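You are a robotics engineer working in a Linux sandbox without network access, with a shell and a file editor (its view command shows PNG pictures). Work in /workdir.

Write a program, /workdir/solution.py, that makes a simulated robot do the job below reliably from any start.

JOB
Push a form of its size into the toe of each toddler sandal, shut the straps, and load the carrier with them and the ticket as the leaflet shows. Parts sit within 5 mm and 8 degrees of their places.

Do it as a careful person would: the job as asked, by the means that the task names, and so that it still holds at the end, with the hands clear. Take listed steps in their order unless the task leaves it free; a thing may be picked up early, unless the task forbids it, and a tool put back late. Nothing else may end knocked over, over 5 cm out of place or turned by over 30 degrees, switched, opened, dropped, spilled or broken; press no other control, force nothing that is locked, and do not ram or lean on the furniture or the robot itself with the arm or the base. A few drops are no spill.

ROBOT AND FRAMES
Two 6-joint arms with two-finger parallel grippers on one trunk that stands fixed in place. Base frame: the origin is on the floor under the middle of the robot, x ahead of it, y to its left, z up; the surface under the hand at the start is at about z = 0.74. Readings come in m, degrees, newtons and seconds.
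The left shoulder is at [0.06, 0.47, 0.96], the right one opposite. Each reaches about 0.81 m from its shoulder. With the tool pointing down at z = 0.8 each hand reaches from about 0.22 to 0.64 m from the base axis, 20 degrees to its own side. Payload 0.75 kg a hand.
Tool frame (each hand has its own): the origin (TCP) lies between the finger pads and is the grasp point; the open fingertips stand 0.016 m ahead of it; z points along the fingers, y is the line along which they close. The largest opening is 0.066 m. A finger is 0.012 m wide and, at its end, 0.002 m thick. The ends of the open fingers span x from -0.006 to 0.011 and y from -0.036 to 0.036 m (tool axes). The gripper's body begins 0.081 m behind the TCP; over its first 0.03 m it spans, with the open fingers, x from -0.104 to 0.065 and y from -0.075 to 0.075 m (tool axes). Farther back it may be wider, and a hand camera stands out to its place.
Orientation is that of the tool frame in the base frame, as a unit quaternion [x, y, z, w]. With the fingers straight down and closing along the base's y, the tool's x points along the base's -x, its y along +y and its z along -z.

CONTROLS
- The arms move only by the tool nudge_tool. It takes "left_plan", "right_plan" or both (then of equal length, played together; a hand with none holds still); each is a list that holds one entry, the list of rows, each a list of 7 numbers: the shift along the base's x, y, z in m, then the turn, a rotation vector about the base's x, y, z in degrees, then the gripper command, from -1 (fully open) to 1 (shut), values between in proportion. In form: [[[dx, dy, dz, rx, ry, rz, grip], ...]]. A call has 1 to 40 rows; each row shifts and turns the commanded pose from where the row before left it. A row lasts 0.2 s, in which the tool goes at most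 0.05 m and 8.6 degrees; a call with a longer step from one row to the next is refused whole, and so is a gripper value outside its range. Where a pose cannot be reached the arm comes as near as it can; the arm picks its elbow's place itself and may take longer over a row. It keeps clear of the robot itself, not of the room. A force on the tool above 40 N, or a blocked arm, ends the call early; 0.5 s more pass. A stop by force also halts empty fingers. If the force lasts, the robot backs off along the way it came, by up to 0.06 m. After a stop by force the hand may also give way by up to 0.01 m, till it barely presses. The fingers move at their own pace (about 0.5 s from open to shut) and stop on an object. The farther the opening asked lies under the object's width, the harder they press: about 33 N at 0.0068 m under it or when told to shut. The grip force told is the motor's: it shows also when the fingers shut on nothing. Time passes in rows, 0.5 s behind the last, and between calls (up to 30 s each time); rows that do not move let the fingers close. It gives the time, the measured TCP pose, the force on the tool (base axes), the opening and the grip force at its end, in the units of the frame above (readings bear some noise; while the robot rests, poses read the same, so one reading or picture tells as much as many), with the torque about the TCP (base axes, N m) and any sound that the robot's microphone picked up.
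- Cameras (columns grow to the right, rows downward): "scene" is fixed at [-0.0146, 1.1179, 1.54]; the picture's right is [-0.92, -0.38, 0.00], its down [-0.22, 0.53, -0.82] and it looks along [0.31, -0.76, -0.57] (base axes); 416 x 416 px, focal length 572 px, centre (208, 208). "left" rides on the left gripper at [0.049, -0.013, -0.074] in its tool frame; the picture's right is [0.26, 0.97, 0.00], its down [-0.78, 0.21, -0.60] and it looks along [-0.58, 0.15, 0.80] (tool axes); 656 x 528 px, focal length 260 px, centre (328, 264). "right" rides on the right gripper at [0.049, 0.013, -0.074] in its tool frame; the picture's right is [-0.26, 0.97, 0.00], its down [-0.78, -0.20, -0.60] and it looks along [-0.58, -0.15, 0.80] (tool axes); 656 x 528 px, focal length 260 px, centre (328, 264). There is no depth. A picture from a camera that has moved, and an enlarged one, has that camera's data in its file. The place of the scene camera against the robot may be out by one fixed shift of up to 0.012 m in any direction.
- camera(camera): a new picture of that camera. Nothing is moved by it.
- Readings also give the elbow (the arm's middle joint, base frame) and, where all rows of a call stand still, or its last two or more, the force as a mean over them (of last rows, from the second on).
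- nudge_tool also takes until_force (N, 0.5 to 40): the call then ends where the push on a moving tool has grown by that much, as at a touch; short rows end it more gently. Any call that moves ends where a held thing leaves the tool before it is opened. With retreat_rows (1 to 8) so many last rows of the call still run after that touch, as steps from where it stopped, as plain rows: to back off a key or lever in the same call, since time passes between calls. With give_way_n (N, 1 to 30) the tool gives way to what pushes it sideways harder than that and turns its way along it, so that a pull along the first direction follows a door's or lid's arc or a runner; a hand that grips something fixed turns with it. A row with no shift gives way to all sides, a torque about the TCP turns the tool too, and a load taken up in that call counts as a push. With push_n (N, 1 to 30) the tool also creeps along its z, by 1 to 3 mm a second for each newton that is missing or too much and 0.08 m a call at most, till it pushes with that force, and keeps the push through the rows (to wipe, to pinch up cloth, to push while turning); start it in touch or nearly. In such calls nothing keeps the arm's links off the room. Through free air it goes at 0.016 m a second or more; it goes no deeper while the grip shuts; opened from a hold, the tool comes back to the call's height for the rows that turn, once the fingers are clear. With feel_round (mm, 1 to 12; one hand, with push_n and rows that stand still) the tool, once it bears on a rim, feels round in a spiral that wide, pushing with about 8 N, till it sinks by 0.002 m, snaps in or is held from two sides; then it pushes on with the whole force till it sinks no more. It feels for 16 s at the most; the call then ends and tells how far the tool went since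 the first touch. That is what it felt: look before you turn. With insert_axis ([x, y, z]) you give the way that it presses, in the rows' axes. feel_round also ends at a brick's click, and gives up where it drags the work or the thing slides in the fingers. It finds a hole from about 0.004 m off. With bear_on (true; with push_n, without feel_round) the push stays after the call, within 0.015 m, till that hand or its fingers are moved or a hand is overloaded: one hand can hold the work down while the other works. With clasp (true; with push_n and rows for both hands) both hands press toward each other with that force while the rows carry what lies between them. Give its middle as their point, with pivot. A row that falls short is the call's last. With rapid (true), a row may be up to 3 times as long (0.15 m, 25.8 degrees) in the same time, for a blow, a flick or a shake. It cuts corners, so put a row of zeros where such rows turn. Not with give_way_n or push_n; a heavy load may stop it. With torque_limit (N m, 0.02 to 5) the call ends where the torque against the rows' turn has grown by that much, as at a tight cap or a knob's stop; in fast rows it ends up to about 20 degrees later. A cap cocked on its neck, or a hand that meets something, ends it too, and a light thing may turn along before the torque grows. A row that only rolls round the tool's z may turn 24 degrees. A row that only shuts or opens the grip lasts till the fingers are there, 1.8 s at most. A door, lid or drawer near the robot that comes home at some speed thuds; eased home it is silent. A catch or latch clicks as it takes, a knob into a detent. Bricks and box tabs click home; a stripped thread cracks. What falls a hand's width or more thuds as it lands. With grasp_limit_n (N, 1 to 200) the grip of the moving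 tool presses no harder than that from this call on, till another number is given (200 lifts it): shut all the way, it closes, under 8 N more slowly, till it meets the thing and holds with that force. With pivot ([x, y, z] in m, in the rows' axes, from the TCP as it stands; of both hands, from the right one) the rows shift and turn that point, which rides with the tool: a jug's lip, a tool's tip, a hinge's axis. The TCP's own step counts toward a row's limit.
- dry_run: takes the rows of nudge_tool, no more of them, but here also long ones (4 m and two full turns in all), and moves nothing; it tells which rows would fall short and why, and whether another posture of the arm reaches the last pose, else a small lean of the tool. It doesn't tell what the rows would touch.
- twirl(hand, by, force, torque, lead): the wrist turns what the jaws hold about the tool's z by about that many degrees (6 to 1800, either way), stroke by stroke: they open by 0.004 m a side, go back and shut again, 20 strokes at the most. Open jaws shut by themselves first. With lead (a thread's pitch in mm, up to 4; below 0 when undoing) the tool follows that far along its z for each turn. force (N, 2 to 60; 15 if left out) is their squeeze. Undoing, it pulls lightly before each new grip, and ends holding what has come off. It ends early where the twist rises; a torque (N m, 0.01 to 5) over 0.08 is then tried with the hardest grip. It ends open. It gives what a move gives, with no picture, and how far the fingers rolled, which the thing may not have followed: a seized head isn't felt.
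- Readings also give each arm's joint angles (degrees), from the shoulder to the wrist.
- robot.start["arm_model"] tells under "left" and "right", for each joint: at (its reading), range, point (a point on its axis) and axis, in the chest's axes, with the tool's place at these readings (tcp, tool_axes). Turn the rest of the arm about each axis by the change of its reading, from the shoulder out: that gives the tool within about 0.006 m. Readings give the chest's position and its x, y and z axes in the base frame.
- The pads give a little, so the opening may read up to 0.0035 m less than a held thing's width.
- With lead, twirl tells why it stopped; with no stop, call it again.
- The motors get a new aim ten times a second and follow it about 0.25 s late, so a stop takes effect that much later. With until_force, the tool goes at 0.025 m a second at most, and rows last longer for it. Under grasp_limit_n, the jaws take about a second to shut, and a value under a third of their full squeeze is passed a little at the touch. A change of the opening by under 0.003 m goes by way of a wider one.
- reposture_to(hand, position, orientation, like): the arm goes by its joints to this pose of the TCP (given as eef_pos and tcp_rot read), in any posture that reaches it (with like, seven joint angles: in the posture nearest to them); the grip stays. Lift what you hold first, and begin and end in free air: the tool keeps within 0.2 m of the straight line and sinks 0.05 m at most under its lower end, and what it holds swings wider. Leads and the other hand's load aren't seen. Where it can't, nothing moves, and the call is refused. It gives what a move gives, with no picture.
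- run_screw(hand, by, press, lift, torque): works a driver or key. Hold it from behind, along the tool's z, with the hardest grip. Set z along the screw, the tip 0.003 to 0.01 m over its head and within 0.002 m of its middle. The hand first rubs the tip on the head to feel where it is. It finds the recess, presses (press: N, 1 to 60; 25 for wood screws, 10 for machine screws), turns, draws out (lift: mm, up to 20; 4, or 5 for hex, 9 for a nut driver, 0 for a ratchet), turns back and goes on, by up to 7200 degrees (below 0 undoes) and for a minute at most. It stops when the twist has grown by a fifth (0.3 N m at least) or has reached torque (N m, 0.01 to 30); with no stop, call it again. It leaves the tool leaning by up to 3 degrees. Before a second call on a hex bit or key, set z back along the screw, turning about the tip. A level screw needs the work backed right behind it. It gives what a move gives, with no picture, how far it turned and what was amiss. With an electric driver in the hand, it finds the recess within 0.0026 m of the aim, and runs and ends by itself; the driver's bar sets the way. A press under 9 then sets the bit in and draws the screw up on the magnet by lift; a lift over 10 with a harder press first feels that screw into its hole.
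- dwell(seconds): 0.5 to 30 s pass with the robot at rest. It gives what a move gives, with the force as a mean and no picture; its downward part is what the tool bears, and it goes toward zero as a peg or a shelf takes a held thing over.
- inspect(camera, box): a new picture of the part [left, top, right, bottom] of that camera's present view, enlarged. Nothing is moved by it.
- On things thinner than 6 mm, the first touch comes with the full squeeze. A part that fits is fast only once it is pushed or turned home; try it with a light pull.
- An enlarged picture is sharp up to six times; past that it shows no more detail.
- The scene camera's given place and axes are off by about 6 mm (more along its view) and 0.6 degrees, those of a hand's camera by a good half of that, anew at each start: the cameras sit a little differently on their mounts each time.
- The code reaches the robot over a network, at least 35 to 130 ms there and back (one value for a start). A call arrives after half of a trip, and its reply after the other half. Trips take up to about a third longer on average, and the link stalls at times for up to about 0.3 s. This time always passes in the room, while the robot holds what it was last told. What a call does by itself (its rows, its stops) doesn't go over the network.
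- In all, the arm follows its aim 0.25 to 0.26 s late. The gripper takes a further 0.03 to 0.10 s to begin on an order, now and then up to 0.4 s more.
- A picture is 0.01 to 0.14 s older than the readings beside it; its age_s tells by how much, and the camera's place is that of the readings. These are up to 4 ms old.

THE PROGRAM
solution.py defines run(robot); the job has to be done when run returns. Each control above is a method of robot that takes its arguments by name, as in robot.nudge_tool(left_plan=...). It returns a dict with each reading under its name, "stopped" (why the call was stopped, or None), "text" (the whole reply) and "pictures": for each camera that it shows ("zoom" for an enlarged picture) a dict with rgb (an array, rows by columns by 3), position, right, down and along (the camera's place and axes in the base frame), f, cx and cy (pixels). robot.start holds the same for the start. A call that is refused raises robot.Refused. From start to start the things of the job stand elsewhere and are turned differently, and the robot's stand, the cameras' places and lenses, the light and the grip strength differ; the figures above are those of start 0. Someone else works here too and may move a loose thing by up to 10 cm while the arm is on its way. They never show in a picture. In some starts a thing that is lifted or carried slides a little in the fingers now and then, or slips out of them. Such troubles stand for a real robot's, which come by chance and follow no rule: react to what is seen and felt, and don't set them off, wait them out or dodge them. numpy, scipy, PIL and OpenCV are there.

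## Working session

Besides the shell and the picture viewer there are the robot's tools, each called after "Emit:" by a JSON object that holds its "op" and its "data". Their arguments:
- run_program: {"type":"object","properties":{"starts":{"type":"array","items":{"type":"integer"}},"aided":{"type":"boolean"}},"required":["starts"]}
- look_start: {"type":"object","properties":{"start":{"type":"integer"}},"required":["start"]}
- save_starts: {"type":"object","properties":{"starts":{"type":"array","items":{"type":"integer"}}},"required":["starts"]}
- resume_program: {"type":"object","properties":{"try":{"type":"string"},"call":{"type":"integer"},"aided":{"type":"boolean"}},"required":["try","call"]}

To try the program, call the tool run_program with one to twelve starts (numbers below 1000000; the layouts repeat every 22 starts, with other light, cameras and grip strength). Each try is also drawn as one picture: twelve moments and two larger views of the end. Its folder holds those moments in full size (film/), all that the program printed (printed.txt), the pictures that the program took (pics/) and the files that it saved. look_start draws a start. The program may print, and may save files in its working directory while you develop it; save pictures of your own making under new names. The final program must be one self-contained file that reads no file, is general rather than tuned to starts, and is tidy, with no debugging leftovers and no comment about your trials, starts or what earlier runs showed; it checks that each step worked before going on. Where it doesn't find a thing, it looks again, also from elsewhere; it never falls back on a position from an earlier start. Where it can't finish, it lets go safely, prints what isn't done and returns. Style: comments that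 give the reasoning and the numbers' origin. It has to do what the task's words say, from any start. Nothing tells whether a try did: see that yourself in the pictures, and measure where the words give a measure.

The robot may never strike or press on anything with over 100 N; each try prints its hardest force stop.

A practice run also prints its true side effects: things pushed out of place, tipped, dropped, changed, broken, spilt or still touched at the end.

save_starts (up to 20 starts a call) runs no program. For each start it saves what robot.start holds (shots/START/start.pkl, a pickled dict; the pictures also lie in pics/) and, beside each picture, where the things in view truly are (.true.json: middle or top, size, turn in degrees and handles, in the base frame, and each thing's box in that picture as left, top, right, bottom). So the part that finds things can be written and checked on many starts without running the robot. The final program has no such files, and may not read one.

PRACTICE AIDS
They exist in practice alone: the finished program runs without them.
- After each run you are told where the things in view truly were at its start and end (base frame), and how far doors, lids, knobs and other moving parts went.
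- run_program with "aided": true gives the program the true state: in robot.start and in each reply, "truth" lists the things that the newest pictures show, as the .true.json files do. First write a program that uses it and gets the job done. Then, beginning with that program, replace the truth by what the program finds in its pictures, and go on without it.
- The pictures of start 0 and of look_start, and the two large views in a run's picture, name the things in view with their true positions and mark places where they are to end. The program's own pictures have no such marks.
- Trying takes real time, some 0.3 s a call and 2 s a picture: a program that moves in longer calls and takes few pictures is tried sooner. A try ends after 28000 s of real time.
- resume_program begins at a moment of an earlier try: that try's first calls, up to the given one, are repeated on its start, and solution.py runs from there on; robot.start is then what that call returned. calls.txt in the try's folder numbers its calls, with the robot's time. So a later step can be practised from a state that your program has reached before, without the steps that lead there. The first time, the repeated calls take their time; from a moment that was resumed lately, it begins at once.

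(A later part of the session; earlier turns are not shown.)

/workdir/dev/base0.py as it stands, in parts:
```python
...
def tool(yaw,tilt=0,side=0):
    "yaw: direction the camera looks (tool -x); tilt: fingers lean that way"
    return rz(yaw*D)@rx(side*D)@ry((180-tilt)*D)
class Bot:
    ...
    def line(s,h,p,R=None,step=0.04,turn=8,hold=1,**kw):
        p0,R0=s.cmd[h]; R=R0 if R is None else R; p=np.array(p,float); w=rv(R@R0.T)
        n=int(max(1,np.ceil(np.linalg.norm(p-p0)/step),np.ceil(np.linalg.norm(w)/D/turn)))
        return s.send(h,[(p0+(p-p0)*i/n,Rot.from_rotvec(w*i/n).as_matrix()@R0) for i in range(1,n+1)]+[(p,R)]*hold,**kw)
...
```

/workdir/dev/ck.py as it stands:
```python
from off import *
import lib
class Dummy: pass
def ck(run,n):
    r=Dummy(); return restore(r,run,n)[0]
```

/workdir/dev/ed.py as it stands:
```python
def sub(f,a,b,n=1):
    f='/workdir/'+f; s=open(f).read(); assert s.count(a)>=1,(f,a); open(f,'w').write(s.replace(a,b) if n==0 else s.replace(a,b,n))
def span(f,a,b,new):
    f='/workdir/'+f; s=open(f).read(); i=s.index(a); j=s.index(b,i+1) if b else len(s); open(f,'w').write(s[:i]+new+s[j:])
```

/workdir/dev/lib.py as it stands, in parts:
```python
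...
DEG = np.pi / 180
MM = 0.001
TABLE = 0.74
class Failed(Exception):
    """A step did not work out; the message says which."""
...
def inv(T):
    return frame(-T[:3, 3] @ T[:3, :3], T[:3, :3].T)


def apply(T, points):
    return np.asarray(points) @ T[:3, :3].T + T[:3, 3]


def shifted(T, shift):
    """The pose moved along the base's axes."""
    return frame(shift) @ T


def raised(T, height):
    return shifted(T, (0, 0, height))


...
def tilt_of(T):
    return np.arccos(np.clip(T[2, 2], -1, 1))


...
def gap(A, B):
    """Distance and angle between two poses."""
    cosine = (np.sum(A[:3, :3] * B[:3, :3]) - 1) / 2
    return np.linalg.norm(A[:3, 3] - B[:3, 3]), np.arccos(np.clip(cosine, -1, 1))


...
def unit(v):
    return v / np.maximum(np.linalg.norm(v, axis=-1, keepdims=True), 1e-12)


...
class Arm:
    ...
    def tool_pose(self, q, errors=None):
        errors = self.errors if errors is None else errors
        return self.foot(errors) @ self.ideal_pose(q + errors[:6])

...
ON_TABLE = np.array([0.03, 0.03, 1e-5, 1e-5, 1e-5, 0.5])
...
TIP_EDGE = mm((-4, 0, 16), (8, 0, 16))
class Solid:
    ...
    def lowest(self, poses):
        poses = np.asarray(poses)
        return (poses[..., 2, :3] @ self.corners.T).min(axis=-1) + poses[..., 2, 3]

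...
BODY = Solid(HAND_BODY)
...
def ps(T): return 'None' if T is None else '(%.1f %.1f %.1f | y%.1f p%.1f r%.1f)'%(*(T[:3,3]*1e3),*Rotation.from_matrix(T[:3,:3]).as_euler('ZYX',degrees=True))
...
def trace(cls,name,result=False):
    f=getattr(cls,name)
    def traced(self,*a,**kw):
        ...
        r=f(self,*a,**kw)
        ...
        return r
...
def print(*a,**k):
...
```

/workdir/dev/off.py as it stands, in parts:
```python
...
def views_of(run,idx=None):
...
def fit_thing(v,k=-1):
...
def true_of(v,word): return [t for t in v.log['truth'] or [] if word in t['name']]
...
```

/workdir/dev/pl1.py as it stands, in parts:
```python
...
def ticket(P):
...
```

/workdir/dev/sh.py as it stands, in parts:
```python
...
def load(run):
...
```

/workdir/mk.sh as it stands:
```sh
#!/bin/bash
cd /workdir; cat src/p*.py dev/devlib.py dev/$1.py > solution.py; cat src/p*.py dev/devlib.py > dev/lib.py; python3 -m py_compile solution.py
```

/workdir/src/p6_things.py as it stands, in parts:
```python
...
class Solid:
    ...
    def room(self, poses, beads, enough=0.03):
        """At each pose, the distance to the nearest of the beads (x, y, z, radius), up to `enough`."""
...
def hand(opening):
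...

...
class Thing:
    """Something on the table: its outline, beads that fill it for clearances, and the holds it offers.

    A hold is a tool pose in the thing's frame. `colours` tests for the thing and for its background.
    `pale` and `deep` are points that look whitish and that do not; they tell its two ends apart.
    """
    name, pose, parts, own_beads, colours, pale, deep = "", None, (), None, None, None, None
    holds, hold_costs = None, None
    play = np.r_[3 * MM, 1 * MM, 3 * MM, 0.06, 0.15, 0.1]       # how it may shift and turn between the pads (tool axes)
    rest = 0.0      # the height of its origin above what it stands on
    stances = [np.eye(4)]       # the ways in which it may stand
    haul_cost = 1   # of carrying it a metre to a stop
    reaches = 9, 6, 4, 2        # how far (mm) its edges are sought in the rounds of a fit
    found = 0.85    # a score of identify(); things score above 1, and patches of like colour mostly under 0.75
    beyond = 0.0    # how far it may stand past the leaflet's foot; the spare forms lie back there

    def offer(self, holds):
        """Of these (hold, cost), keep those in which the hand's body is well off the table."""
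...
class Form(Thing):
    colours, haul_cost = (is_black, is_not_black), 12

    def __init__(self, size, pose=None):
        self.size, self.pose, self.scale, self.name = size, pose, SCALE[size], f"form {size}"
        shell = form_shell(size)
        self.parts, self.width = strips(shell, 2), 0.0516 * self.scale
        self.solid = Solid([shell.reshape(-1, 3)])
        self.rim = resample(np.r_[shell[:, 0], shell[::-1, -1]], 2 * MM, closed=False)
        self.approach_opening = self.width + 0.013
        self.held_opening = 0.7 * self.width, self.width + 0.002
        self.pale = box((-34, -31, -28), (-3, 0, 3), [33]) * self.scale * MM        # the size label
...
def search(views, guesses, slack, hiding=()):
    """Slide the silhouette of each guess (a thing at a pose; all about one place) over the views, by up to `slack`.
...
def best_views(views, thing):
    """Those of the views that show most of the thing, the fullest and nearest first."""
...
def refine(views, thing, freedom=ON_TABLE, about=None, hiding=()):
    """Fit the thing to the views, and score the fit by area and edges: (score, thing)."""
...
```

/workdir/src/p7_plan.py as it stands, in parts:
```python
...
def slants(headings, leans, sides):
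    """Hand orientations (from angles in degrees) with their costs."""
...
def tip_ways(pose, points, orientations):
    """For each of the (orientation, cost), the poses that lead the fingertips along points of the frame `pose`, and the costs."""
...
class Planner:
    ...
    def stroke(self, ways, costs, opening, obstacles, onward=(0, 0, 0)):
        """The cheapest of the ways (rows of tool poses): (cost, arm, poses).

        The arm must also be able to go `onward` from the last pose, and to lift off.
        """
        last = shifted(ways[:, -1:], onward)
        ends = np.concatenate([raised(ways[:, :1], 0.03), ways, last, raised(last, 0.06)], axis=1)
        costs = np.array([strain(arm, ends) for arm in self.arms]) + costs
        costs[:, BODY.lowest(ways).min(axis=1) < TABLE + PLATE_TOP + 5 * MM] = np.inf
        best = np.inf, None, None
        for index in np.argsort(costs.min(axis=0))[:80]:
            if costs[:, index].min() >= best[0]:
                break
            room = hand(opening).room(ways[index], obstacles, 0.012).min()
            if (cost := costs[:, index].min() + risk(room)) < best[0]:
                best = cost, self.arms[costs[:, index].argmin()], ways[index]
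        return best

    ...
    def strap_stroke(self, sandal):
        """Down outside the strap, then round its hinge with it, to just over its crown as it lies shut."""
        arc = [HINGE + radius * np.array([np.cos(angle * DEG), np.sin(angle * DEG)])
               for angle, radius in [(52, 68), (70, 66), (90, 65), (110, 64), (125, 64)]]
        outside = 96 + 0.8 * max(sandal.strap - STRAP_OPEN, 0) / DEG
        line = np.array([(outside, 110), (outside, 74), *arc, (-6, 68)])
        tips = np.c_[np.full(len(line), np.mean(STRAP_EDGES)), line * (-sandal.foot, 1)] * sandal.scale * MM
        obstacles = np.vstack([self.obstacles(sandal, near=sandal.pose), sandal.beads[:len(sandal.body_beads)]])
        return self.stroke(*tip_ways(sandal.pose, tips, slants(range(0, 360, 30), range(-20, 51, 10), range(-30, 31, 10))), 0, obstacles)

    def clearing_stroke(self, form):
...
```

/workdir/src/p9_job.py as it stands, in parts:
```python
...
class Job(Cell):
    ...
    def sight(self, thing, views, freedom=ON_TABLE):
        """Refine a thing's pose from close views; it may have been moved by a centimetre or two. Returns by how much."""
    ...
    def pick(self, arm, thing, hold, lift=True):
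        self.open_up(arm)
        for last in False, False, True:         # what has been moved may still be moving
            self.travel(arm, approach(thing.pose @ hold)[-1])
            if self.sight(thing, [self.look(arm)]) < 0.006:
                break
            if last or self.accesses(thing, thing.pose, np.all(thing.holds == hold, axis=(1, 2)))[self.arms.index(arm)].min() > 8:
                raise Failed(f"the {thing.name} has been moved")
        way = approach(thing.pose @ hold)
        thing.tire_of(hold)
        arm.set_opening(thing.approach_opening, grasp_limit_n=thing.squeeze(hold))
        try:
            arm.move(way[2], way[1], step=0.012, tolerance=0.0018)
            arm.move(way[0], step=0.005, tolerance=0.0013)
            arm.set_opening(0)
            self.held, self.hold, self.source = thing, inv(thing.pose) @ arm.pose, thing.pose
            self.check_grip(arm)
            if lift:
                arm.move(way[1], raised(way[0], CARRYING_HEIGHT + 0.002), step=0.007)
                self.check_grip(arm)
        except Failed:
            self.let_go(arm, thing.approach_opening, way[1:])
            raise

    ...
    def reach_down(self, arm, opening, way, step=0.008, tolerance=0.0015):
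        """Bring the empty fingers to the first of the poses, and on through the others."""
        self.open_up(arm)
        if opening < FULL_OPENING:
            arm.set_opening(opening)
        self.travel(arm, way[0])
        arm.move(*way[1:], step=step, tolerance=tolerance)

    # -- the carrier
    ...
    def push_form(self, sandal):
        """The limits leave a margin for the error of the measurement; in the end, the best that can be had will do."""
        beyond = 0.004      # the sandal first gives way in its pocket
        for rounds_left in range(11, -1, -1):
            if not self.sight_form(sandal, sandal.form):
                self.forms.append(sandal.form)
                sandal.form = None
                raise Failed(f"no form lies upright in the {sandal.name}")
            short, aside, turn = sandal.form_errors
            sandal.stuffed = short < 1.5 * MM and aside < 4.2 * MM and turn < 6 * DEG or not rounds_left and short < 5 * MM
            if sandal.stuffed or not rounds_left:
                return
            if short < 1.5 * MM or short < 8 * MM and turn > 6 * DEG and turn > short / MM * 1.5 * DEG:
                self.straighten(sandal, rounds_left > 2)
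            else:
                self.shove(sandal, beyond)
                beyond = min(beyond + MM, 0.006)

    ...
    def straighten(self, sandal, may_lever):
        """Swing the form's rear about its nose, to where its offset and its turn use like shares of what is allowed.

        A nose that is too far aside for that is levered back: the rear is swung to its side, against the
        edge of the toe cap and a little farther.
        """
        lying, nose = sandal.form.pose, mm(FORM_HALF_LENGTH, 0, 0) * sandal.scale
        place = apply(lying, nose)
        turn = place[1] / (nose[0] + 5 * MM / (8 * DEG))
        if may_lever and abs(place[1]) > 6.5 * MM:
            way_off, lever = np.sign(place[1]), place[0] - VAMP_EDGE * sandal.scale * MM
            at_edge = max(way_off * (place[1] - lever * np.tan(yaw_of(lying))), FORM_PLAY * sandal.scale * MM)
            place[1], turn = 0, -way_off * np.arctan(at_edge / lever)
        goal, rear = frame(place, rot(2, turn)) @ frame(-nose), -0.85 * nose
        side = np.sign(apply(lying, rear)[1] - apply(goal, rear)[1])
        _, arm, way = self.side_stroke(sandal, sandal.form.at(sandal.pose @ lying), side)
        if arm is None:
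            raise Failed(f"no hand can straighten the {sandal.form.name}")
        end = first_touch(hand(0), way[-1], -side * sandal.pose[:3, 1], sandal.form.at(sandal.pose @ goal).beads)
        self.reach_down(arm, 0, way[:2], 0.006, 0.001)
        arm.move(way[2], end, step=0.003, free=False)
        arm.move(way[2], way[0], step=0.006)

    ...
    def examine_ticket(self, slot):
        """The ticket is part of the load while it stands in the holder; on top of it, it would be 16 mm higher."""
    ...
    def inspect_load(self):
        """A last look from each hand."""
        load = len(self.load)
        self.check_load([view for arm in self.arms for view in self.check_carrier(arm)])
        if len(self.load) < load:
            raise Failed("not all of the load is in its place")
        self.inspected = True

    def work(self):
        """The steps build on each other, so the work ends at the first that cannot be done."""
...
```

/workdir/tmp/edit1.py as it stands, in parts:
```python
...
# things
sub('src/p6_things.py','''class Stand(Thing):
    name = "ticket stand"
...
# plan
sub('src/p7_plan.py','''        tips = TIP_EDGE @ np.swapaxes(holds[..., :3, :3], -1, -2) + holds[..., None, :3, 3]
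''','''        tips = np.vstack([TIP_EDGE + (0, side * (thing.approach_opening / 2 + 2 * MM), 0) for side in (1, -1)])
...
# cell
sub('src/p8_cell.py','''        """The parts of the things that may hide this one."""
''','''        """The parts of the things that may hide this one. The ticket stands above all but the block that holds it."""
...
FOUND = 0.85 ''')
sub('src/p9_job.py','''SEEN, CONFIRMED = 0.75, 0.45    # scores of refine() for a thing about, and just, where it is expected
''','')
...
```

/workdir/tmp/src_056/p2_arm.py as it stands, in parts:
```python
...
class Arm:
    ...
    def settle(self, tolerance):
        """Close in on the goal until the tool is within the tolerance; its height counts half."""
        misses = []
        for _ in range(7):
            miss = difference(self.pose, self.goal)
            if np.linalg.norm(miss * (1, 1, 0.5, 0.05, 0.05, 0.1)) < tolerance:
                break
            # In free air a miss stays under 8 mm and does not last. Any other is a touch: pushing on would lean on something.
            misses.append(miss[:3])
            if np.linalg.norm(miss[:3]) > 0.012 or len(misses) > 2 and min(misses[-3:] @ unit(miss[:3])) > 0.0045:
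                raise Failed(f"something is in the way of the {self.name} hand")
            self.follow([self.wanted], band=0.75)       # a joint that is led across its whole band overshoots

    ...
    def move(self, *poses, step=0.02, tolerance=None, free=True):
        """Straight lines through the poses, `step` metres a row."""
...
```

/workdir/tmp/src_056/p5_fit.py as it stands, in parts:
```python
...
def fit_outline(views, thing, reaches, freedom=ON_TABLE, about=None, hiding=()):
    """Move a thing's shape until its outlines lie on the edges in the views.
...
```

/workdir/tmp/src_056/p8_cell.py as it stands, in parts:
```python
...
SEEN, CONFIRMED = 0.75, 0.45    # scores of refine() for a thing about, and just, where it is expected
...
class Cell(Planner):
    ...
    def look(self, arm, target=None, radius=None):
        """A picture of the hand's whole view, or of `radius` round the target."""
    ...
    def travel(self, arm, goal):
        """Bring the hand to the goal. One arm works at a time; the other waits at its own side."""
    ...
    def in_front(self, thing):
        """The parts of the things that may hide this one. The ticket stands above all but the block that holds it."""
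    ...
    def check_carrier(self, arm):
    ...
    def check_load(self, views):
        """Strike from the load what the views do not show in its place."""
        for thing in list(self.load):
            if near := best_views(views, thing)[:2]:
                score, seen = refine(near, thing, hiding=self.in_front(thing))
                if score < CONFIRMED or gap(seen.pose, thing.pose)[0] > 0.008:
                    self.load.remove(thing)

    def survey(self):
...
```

View /workdir/tmp/m.png

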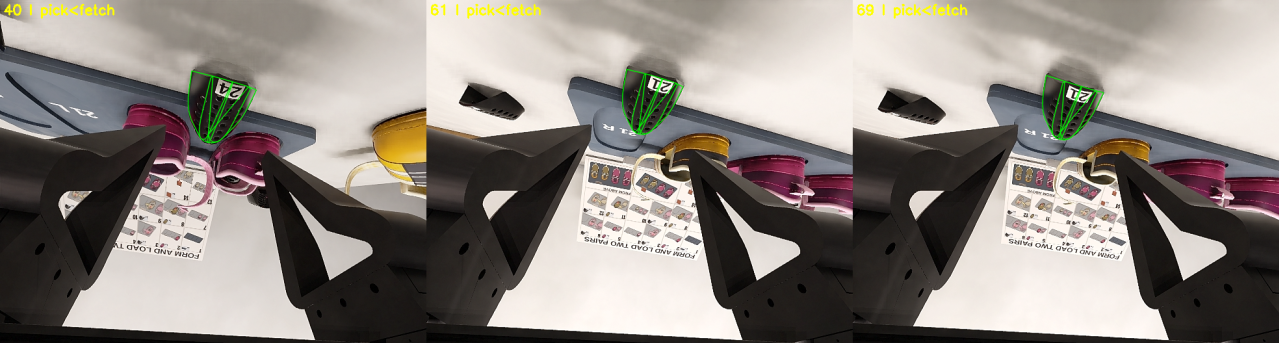

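```bash
cd /workdir/dev; cat > t1.py <<'E'
from ck import *
run='057_start19'
D,V=views_of(run,[39,40,60,61,69,77])
for n,c,i in((240,202,40),(361,338,61),(395,385,69),(426,417,77)):
    j=ck(run,c); L=[L for L in D['lags'] if L['n']<=n and 'pick' in L['tag'] and L['op']>.05][-1]; arm=[a for a in j.arms if a.name==L['arm']][0]
    for tag,q in(('goal',L['path'][-1]),('is',L['q'])):
        T=arm.tool_pose(q); print(n,tag,ps(T),'tips %.1f body %.1f'%((apply(T,TIP_EDGE)[:,2].min()-TABLE)*1e3,(BODY.lowest(T)-TABLE)*1e3+4),(q/DEG).round())
    v=V[i]; th=fit_thing(v); th.pose=v.log['fits'][-1][2][0]
    p,sh,ln=fit_outline([v],th,(6,4,2,2),np.r_[.01,.01,.01,1e-5,1e-5,.05]); print('   fixed',ps(th.pose),'free z',ps(p),sh,'mid',apply(p,th.middle).round(4),[t['centre'] for t in true_of(v,'form') if t['tilt']>5],'cam',ps(v.pose)[:20])
print([(a.errors[:6]/DEG).round(1) for a in j.arms],ps(j.carrier.pose))
E
OMP_NUM_THREADS=1 python3 t1.py; cat ../src/p5_fit.py | sed -n 60,157p
```

```text
240 goal (383.7 179.4 759.2 | y178.7 p41.7 r180.0) tips 1.9 body 19.8 [ 58.  34. 120. -96.  34. 141.]
240 is (386.2 177.8 763.5 | y178.0 p42.7 r-180.0) tips 6.3 body 22.6 [ 58.  33. 120. -97.  34. 141.]
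   fixed (390.4 179.3 747.6 | y-1.3 p-21.7 r0.0) free z (387.4 179.2 750.1 | y-0.8 p-21.7 r0.0) 0.4968152866242038 mid [0.381  0.1793 0.7661] [[0.38, 0.181, 0.765]] cam (262.2 165.6 834.8 |
361 goal (385.8 -62.6 759.0 | y178.7 p44.4 r-180.0) tips 2.0 body 15.4 [ 72.  64.  53. -55.  57.  98.]
361 is (384.7 -65.2 764.1 | y177.6 p45.1 r179.7) tips 7.2 body 19.4 [ 72.  63.  53. -56.  57.  97.]
   fixed (392.7 -62.7 747.6 | y-1.3 p-24.4 r-0.0) free z (387.8 -63.2 749.9 | y-1.4 p-24.4 r-0.0) 0.5958904109589042 mid [ 0.3814 -0.063   0.7639] [[0.379, -0.061, 0.763]] cam (260.0 -77.6 833.7 |
395 goal (384.8 -62.7 759.0 | y178.5 p44.6 r180.0) tips 2.0 body 15.2 [ 72.  64.  53. -55.  57.  98.]
395 is (384.9 -64.9 764.3 | y178.5 p44.9 r-179.6) tips 7.3 body 19.9 [ 72.  63.  53. -55.  57.  98.]
   fixed (391.7 -62.9 747.6 | y-1.5 p-24.6 r0.0) free z (388.4 -63.0 749.5 | y-1.2 p-24.6 r0.0) 0.6594202898550725 mid [ 0.3819 -0.0629  0.7635] [[0.379, -0.061, 0.762]] cam (259.2 -75.2 827.1 |
426 goal (384.9 -62.6 759.1 | y178.6 p37.9 r-180.0) tips 1.6 body 25.9 [ 71.  64.  51. -46.  58.  90.]
426 is (385.0 -63.5 760.5 | y178.7 p38.0 r-179.9) tips 3.0 body 27.0 [ 71.  64.  50. -46.  58.  90.]
   fixed (390.0 -62.7 747.1 | y-1.4 p-22.9 r-0.0) free z (386.8 -62.9 749.3 | y-1.2 p-22.9 r-0.0) 0.6923076923076923 mid [ 0.3808 -0.0627  0.7635] [[0.379, -0.061, 0.762]] cam (268.9 -75.9 843.0 |
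[array([-1.4,  0.3,  0.5,  3.8, -0.8, -0.9]), array([-0.9, -0.3, -0.1,  2.3, -0.5, -0.3])] (509.4 74.9 740.0 | y-0.8 p0.0 r0.0)
    reaches: how far (mm) to search in each round.
    freedom: how far the thing may be off along and round the axes of the frame `about` (by default its own, set level).
    hiding: convex parts of other things that may cover it.
    Returns the pose, the share of the visible outline that fits, and that outline's length.
    """
    pose, about = thing.pose, levelled(thing.pose) if about is None else about
    masks = [view.fingers | covered(view, hiding, grow=int(view.focal / 100)) for view in views]
    x = np.zeros(6)
    for reach in reaches:
        motion = about @ small_motion(x) @ inv(about)
        rows, visible = [], 0
        for (view, mask), (parts, colours) in itertools.product(zip(views, masks), thing.outlines):
            placed = [apply(motion @ pose, part) for part in parts]
            pixel = np.linalg.norm(view.pose[:3, 3] - (motion @ pose)[:3, 3]) / view.focal
            points, pixels, normals = outline(view, placed, max(2 * MM / pixel, 2))
            seen = lookup(mask, pixels) == 0
            if not seen.any():
                continue
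            visible += seen.sum()
            points, pixels, normals = points[seen], pixels[seen], normals[seen]
            offsets, found = find_edges(view, pixels, normals, max(reach * MM / pixel, 1.5), *colours)
            # An edge and the camera span a plane, in which the shape's point should lie.
            edges = (pixels + offsets[:, None] * normals - view.centre)[found] / view.focal
            planes = unit(np.c_[normals[found], -np.sum(edges * normals[found], axis=1)]) @ view.pose[:3, :3].T
            noise = np.hypot(0.4 * MM, 0.4 * pixel)       # the shapes' error, and the edges'
            rows.append(np.c_[apply(inv(motion @ about), points[found]), planes @ about[:3, :3],
                              planes @ (view.pose[:3, 3] - about[:3, 3]), np.full(len(planes), noise)])
        rows = np.vstack(rows + [np.zeros((0, 8))])
        if len(rows) < 8:
            return pose, 0.0, 0.0
        points, planes, levels, noise = rows[:, :3], rows[:, 3:6], rows[:, 6], rows[:, 7]
        for _ in range(5):
            turned = points @ exp_rot(x[3:]).T
            misfit = np.sum((turned + x[:3]) * planes, axis=1) - levels
            # Neighbouring points err alike, so that about ten of them count as one.
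            weights = 0.1 / (noise ** 2 + (0.15 * reach * MM) ** 2) / (1 + (misfit / (noise + 0.15 * reach * MM)) ** 2)
            slopes = np.c_[planes, np.cross(turned, planes)]
            x = x - np.linalg.solve(slopes.T * weights @ slopes + np.diag(freedom ** -2.0),
                                    slopes.T @ (weights * misfit) + x / freedom ** 2)
    share = np.sum(np.abs(misfit) < 2.5 * noise) / visible
    return about @ small_motion(x) @ inv(about) @ pose, share, visible * 2 * MM


def pinkness(colours):
    return (colours[..., 0] - colours[..., 1]) / (brightness(colours) + 0.1)


def is_pink(colours):
    return (pinkness(colours) > 0.08) & (colours[..., 2] > colours[..., 1])


def is_yellow(colours):
    return (blueness(colours) < -0.08) & (colours[..., 1] - colours[..., 2] > 0.6 * (colours[..., 0] - colours[..., 1]))


def is_orange(colours):
    return (pinkness(colours) > 0.16) & (colours[..., 2] - colours[..., 1] < 0.1 * (colours[..., 0] - colours[..., 1])) & ~is_yellow(colours)


def is_pale(colours):
    return colours.min(axis=-1) > 0.5


def is_deep(colours):
    return colours.min(axis=-1) < 0.5


def is_black(colours, most=0.36):
    return (brightness(colours) < most) & (np.ptp(colours, axis=-1) < 0.075)


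def is_glossy_black(colours):
    return is_black(colours, 0.6)


def is_not_black(colours):
    return ~is_black(colours, 0.4)


def is_grey(colours):
    return (brightness(colours) > 0.25) & is_bare(colours)


def is_bare(colours):
    """Table, also in deep shadow."""
    return (brightness(colours) > 0.12) & (np.abs(blueness(colours)) < 0.12) & (np.abs(pinkness(colours)) < 0.08)


def is_not_orange(colours):
    return ~is_orange(colours)


def is_ground(colours):
    """Table or plate, also in shadow."""
    return (brightness(colours) > 0.1) & (pinkness(colours) < 0.06) & (blueness(colours) > -0.06)


SANDAL_COLOUR = {24: is_pink, 21: is_yellow}
```

```bash
cd /workdir/dev; cat > t2.py <<'E'
from ck import *
import re
for run in sys.argv[1:]:
    D=pickle.load(open(f'/workdir/runs/{run}/log.pkl','rb')); T=open(f'/workdir/runs/{run}/trace.txt').read().split('\n')
    idx=[i for i,l in enumerate(D['log']) if l['tag'].startswith('pick') and l.get('fits') and l['fits'][-1][0].startswith('form')]
    D,V=views_of(run,idx); out=[]
    for i in idx:
        v=V[i]; th=fit_thing(v); th.pose=v.log['fits'][-1][2][0]; n=v.log['n']
        p,sh,ln=fit_outline([v],th,(6,4,2,2),np.r_[.01,.01,.01,1e-5,1e-5,.05])
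        L=[L for L in D['lags'] if n<L['n']<n+8 and 'pick' in L['tag'] and L['op']>.055]
        slip=any('left the tool' in l and n<int(l.split('/')[0])<n+12 for l in T if 'FAIL' in l)
        z=v.tool[:3,2]
        out.append('%s%s%2.0f:%+.1f(%+.0f)%s'%(v.arm.name[0],'P' if tilt_of(th.pose)>.1 else 't',np.arccos(-z[2])/DEG,(p-th.pose)[2,3]*1e3,L[-1]['d'][2]*1e3 if L else np.nan,'SLIP'*slip))
    print(run[4:],*out)
E
OMP_NUM_THREADS=1 python3 t2.py 057_start{3,19,20,0,4,12} 056_start{1,10,9,11,13,14,16,21}
```

```text
start3 rt20:-1.2(-0)SLIP rt20:-1.1(+1)SLIP rt15:-1.0(+1) rP42:+0.9(+0) lt30:-1.4(+1) lP37:+0.2(+1) lt30:-1.5(+1) lP29:+0.2(+1) rt30:-0.9(-0) lP29:-0.4(-1)
start19 rt30:-0.9(-0) lP42:+0.5(+1) lt25:+0.9(+1) lP42:+2.5(-1) lP37:+0.7(+0) rt30:-0.6(-1) lP45:+2.3(+5) lP45:+1.9(+0) lP38:+2.2(+1) rt15:+1.2(-1)
start20 lt20:-0.1(+0) rP37:+1.1(-1) lt25:+0.0(-0) lP42:+1.1(-0) lt30:+0.2(-0) rt30:+0.2(-0) lt20:-1.5(-0)
start0 lt25:+0.1(-1) lP42:+2.0(+1) lt25:-0.1(+0) lP37:+1.1(+1) rt30:-2.0(+1)SLIP rP 1:-0.6(-1) lP45:+0.4(-2) lt25:-2.0(+0) rt30:+0.0(+0)SLIP rt15:-0.7(+1)
start4 lt30:-1.9(+1) lP37:-0.7(-0) rt25:+0.2(+0) rP42:+1.2(+1) rt25:+1.5(-0) rP44:+1.9(+1) lt25:+0.2(-1) rP45:+3.4(+0)
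start12 lt25:-0.0(+0) lP42:+2.0(-1) rt25:+0.8(+1) lP37:+1.8(+nan) rP10:-2.3(+0) lP37:-0.7(-2) lt25:+1.0(-0) lP44:+1.7(-0) rt30:+0.9(+0)
start1 rt25:-0.5(+0) lP42:+2.6(+0) lt40:-0.2(-0) lt30:-0.6(-0) rt25:+0.1(+1) rP44:+1.9(-0)
start10 lt25:+0.6(+0) lP42:-1.5(+0) lP42:-2.3(+0) lt25:+0.1(+0) lP42:+1.9(-0) rt30:-1.2(+0) lP45:+0.2(+1) lt25:+1.4(-0) rP45:+1.6(+1)
start9 lt15:-0.3(-1) lP37:+2.4(-0) rt30:-1.7(-1) rP42:+0.5(-1) rt30:-0.9(-0) rP44:+0.8(-0) rt25:+0.8(+1) rP44:+2.7(+0)
start11 rt30:-1.7(-0) lP37:-0.7(+1) lt25:-0.1(+0) lP37:+1.7(+0) rt25:+0.1(+0) lP44:+1.0(+1) rt20:-1.5(+1)
start13 lt30:-1.7(-1)SLIP lt25:+0.4(+2) lP42:+1.0(+0) lt25:+0.2(-0) lP42:+1.2(-1) rt30:-1.7(-0) lP44:+0.7(+0) lt25:+0.9(+0) rP45:+1.4(+0)
start14 rt30:-1.5(+0)SLIP rt35:-1.3(+0) lP37:+0.3(+0) rt25:-0.6(+0) rP37:+1.9(-1) rt30:-1.6(-1) rP45:+0.2(+1) lt20:-1.3(-1) rP44:+0.0(+1)
start16 rt25:+0.6(+1)SLIP rt20:+0.3(-1) lP42:+1.9(+0) lt20:+0.2(-1)SLIP lt30:-1.3(+0) lP42:+1.0(+0) lt30:-0.8(+0) lP45:+0.8(+0) rt15:+0.6(+0)
start21 rt30:-1.6(+1) lP42:+1.6(+0) lt25:+0.3(-0) lP42:+3.1(-1) rt35:-0.2(+1) lP44:+1.5(+1) lt25:-0.2(+2) rP44:+0.6(+0)
```

```bash
cd /workdir; cp -r src tmp/src_057; python3 - <<'E'
import sys; sys.path.insert(0,'dev')
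from ed import *
P7,P9,P8,P6,P2='src/p7_plan.py','src/p9_job.py','src/p8_cell.py','src/p6_things.py','src/p2_arm.py'
sub(P7,'''        """Down outside the strap, then round its hinge with it, to just over its crown as it lies shut."""
''','''        """Down outside the strap, then round its hinge with it, to just over its crown as it lies shut.

        The tips should trail the hand by 20 degrees or more: the fingers' flank then also holds the sandal down.
        Pushed level, it rocks, and that shakes the form out of its place.
        """
''')
sub(P7,'''        return self.stroke(*tip_ways(sandal.pose, tips, slants(range(0, 360, 30), range(-20, 51, 10), range(-30, 31, 10))), 0, obstacles)
''','''        orientations = [(R, cost + max(np.arctan2(sandal.foot * R[1, 2], -R[2, 2]) / DEG + 20, 0) / 6)
                        for R, cost in slants(range(0, 360, 30), range(-20, 51, 10), range(-30, 31, 10))]
        return self.stroke(*tip_ways(sandal.pose, tips, orientations), 0, obstacles)
''')
sub(P7,'''        The arm must also be able to go `onward` from the last pose, and to lift off.
        """
        last = shifted(ways[:, -1:], onward)
        ends = np.concatenate([raised(ways[:, :1], 0.03), ways, last, raised(last, 0.06)], axis=1)
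''','''        The arm must also be able to come down to the first pose, to go `onward` from the last, and to lift off.
        """
        last = shifted(ways[:, -1:], onward)
        ends = np.concatenate([raised(ways[:, :1], 0.03), raised(ways[:, :1], 0.015), ways, last, raised(last, 0.06)], axis=1)
''')
sub(P7,"room = hand(opening).room(ways[index], obstacles, 0.012).min()","room = hand(opening).room(ends[index, :-2], obstacles, 0.012).min()")
sub(P2,'''            # In free air a miss stays under 8 mm and does not last. Any other is a touch: pushing on would lean on something.
''','''            # In free air a miss stays under 8 mm, and it shrinks or changes sides. Any other is a touch: pushing on would lean on something.
''')
sub(P2,"min(misses[-3:] @ unit(miss[:3]))","min(misses @ unit(miss[:3]))")
sub(P9,'''        self.travel(arm, way[0])
        arm.move(*way[1:], step''','''        self.travel(arm, way[0])
        arm.settle(0.006)
        arm.move(*way[1:], step''')
sub(P9,"if self.sight(thing, [self.look(arm)]) < 0.006:","if self.sight(thing, [self.look(arm)], thing.freedom) < 0.006:")
sub(P6,'''    rest = 0.0      # the''','''    freedom = ON_TABLE      # how it may be off in the last look before it is taken
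    rest = 0.0      # the''')
sub(P6,'''    colours, haul_cost = (is_black, is_not_black), 12
''','''    colours, haul_cost = (is_black, is_not_black), 12
    freedom = ON_TABLE + (0, 0, 2 * MM, 0, 0, 0)        # its holds leave no room for the 2 mm by which the hand's height may be off
''')
sub(P8,'''        """Strike from the load what the views do not show in its place."""
        for thing in list(self.load):
            if near := best_views(views, thing)[:2]:
                score, seen = refine(near, thing, hiding=self.in_front(thing))
                if score < CONFIRMED or gap(seen.pose, thing.pose)[0] > 0.008:
                    self.load.remove(thing)
''','''        """Strike from the load the sandals that the views do not show in their places. From above, the ticket is a mere line."""
        for sandal in self.sandals:
            if sandal in self.load and (near := best_views(views, sandal)[:2]):
                score, seen = refine(near, sandal, hiding=self.in_front(sandal))
                if score < CONFIRMED or gap(seen.pose, sandal.pose)[0] > 0.008:
                    self.load.remove(sandal)
''')
sub(P9,'''        load = len(self.load)
        self.check_load([view for arm in self.arms for view in self.check_carrier(arm)])
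        if len(self.load) < load:
            raise Failed("not all of the load is in its place")
        self.inspected = True
''','''        self.check_load([view for arm in self.arms for view in self.check_carrier(arm)])
        if any(sandal not in self.load for sandal in self.sandals):
            raise Failed("not all sandals are in their pockets")
        self.examine_ticket(self.ticket.pose)
        self.inspected = True
''')
E
grep -n "ON_TABLE =" src/*.py; ./mk.sh e12; cd dev; cat > st2.py <<'E'
from ck import *
import re
for run in sys.argv[1:]:
    T=open(f'/workdir/runs/{run}/trace.txt').read().split('\n'); out=[]
    for l in T:
        if ' shut_strap sandal' not in l: continue
        n=int(l.split('/')[0]); name=re.search(r'sandal \d+ .',l)[0]
        j=ck(run,n); s=[s for s in j.sandals if s.name==name][0]
        c,arm,way=j.strap_stroke(s); z=(inv(s.pose)@way[-1])[:3,2]
        out.append('%s %s %4.1f lean %3.0f side %3.0f |'%(name[7:],arm.name[0],c,np.arctan2(z[0],-z[2])/DEG,s.foot*np.arctan2(z[1],-z[2])/DEG))
    print('%-8s'%run[4:],*out)
E
OMP_NUM_THREADS=1 python3 st2.py 057_start{3,19,20,0,4,12} 056_start{1,10,9,11,13,14,16,21}
```

```text
src/p5_fit.py:54:ON_TABLE = np.array([0.03, 0.03, 1e-5, 1e-5, 1e-5, 0.5])
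start3   24 L r  0.4 lean -16 side -27 | 24 R l  0.7 lean -23 side -36 | 21 L l  0.5 lean -16 side -27 | 21 R l  0.2 lean   0 side -20 |
start19  24 L l  0.2 lean  -0 side -20 | 24 R l  0.6 lean  36 side -23 | 21 L l  0.6 lean  23 side -36 | 21 R r  0.4 lean  16 side -27 |
start20  24 L r  0.2 lean  -0 side -20 | 24 R l  0.3 lean   0 side -20 | 21 L l  0.2 lean  -0 side -20 | 21 R l  0.2 lean   0 side -20 |
start0   24 L l  0.2 lean  -0 side -20 | 24 R l  0.6 lean  36 side -23 | 21 L l  0.8 lean  23 side -36 | 21 R r  0.6 lean  16 side -27 |
start4   24 L l  0.5 lean  16 side -27 | 24 R r  0.8 lean  23 side -36 | 21 L r  0.6 lean  36 side -23 | 21 R r  0.2 lean   0 side -20 |
start12  24 L l  0.2 lean  -0 side -20 | 24 R l  0.6 lean  36 side -23 | 21 L l  0.7 lean  23 side -36 | 21 R r  0.7 lean  23 side -36 |
start1   24 L l  0.4 lean  16 side -27 | 24 R l  0.9 lean  36 side -23 | 21 L l  1.0 lean  31 side -46 | 21 R r  0.7 lean  23 side -36 |
start10  24 L l  0.2 lean  -0 side -20 | 24 R l  0.4 lean   0 side -20 | 21 L l  0.4 lean  16 side -27 | 21 R r  0.6 lean  16 side -27 |
start9   24 L l  0.5 lean  16 side -27 | 24 R r  0.8 lean  23 side -36 | 21 L r  0.6 lean  36 side -23 | 21 R r  0.2 lean   0 side -20 |
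start11  24 L l  0.4 lean  16 side -27 | 24 R l  0.7 lean  36 side -23 | 21 L l  0.8 lean  36 side -23 | 21 R r  0.5 lean  16 side -27 |
start13  24 L l  0.2 lean  -0 side -20 | 24 R l  0.6 lean  10 side -20 | 21 L l  0.7 lean  36 side -23 | 21 R r  0.5 lean  16 side -27 |
start14  24 L l  0.4 lean  16 side -27 | 24 R r  1.0 lean  31 side -46 | 21 L r  0.6 lean  36 side -23 | 21 R r  0.2 lean   0 side -20 |
start16  24 L l  0.4 lean  16 side -27 | 24 R l  0.5 lean  16 side -27 | 21 L l  0.5 lean  16 side -27 | 21 R r  0.5 lean  16 side -27 |
start21  24 L l  0.2 lean  -0 side -20 | 24 R l  0.5 lean  10 side -20 | 21 L l  0.5 lean  16 side -27 | 21 R r  0.5 lean  16 side -27 |
```

```bash
cd /workdir; python3 - <<'E'
import sys; sys.path.insert(0,'dev')
from ed import *
P9='src/p9_job.py'
sub(P9,'''        """The limits leave a margin for the error of the measurement; in the end, the best that can be had will do."""
''','''        """The limits leave a margin for the measurement and for the jolt of the strap; they ease as the rounds go by."""
''')
sub(P9,'''            sandal.stuffed = short < 1.5 * MM and aside < 4.2 * MM and turn < 6 * DEG or not rounds_left and short < 5 * MM
''','''            straight = max(aside / (5 * MM), turn / (8 * DEG)) < np.interp(rounds_left, (4, 10), (0.85, 0.62))
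            sandal.stuffed = short < 1.5 * MM and straight or not rounds_left and short < 5 * MM
''')
sub(P9,"abs(place[1]) > 6.5 * MM","abs(place[1]) > 6 * MM")
E
./mk.sh e12; for r in runs/05[0-7]_*; do grep -h "left the tool\|not between\|turned in" $r/trace.txt | grep FAIL | sed "s|^|$(basename $r) |" | cut -c1-90; done; ls runs | grep -c "^05"; grep -h "thud" runs/05*/trace.txt | cut -c1-120 | head
```

```text
050_start7  370/ 58 FAIL Trying to put a form into the sandal 21 L: the right arm was stop
055_start10  107/ 27 FAIL Trying to put a form into the sandal 24 L: the left arm was stop
055_start3   93/ 25 FAIL Trying to put a form into the sandal 24 L: the right arm was stop
055_start3  131/ 35 FAIL Trying to put a form into the sandal 24 L: the right arm was stop
055_start3  169/ 45 FAIL Trying to put a form into the sandal 24 L: the right arm was stop
056_start12  584/ 96 FAIL Trying to put the ticket into its holder: the ticket is not betw
056_start13  110/ 25 FAIL Trying to put a form into the sandal 24 L: the left arm was stop
056_start14  114/ 25 FAIL Trying to put a form into the sandal 24 L: the right arm was sto
056_start16  109/ 25 FAIL Trying to put a form into the sandal 24 L: the right arm was sto
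056_start16  241/ 47 FAIL Trying to put a form into the sandal 24 R: the left arm was stop
057_start0  312/ 53 FAIL Trying to put a form into the sandal 21 L: the right arm was stop
057_start0  478/ 77 FAIL Trying to put a form into the sandal 21 R: the right arm was stop
057_start3   90/ 23 FAIL Trying to put a form into the sandal 24 L: the right arm was stop
057_start3  124/ 31 FAIL Trying to put a form into the sandal 24 L: the right arm was stop
36grep: runs/054_start20/trace.txt: No such file or directory
```

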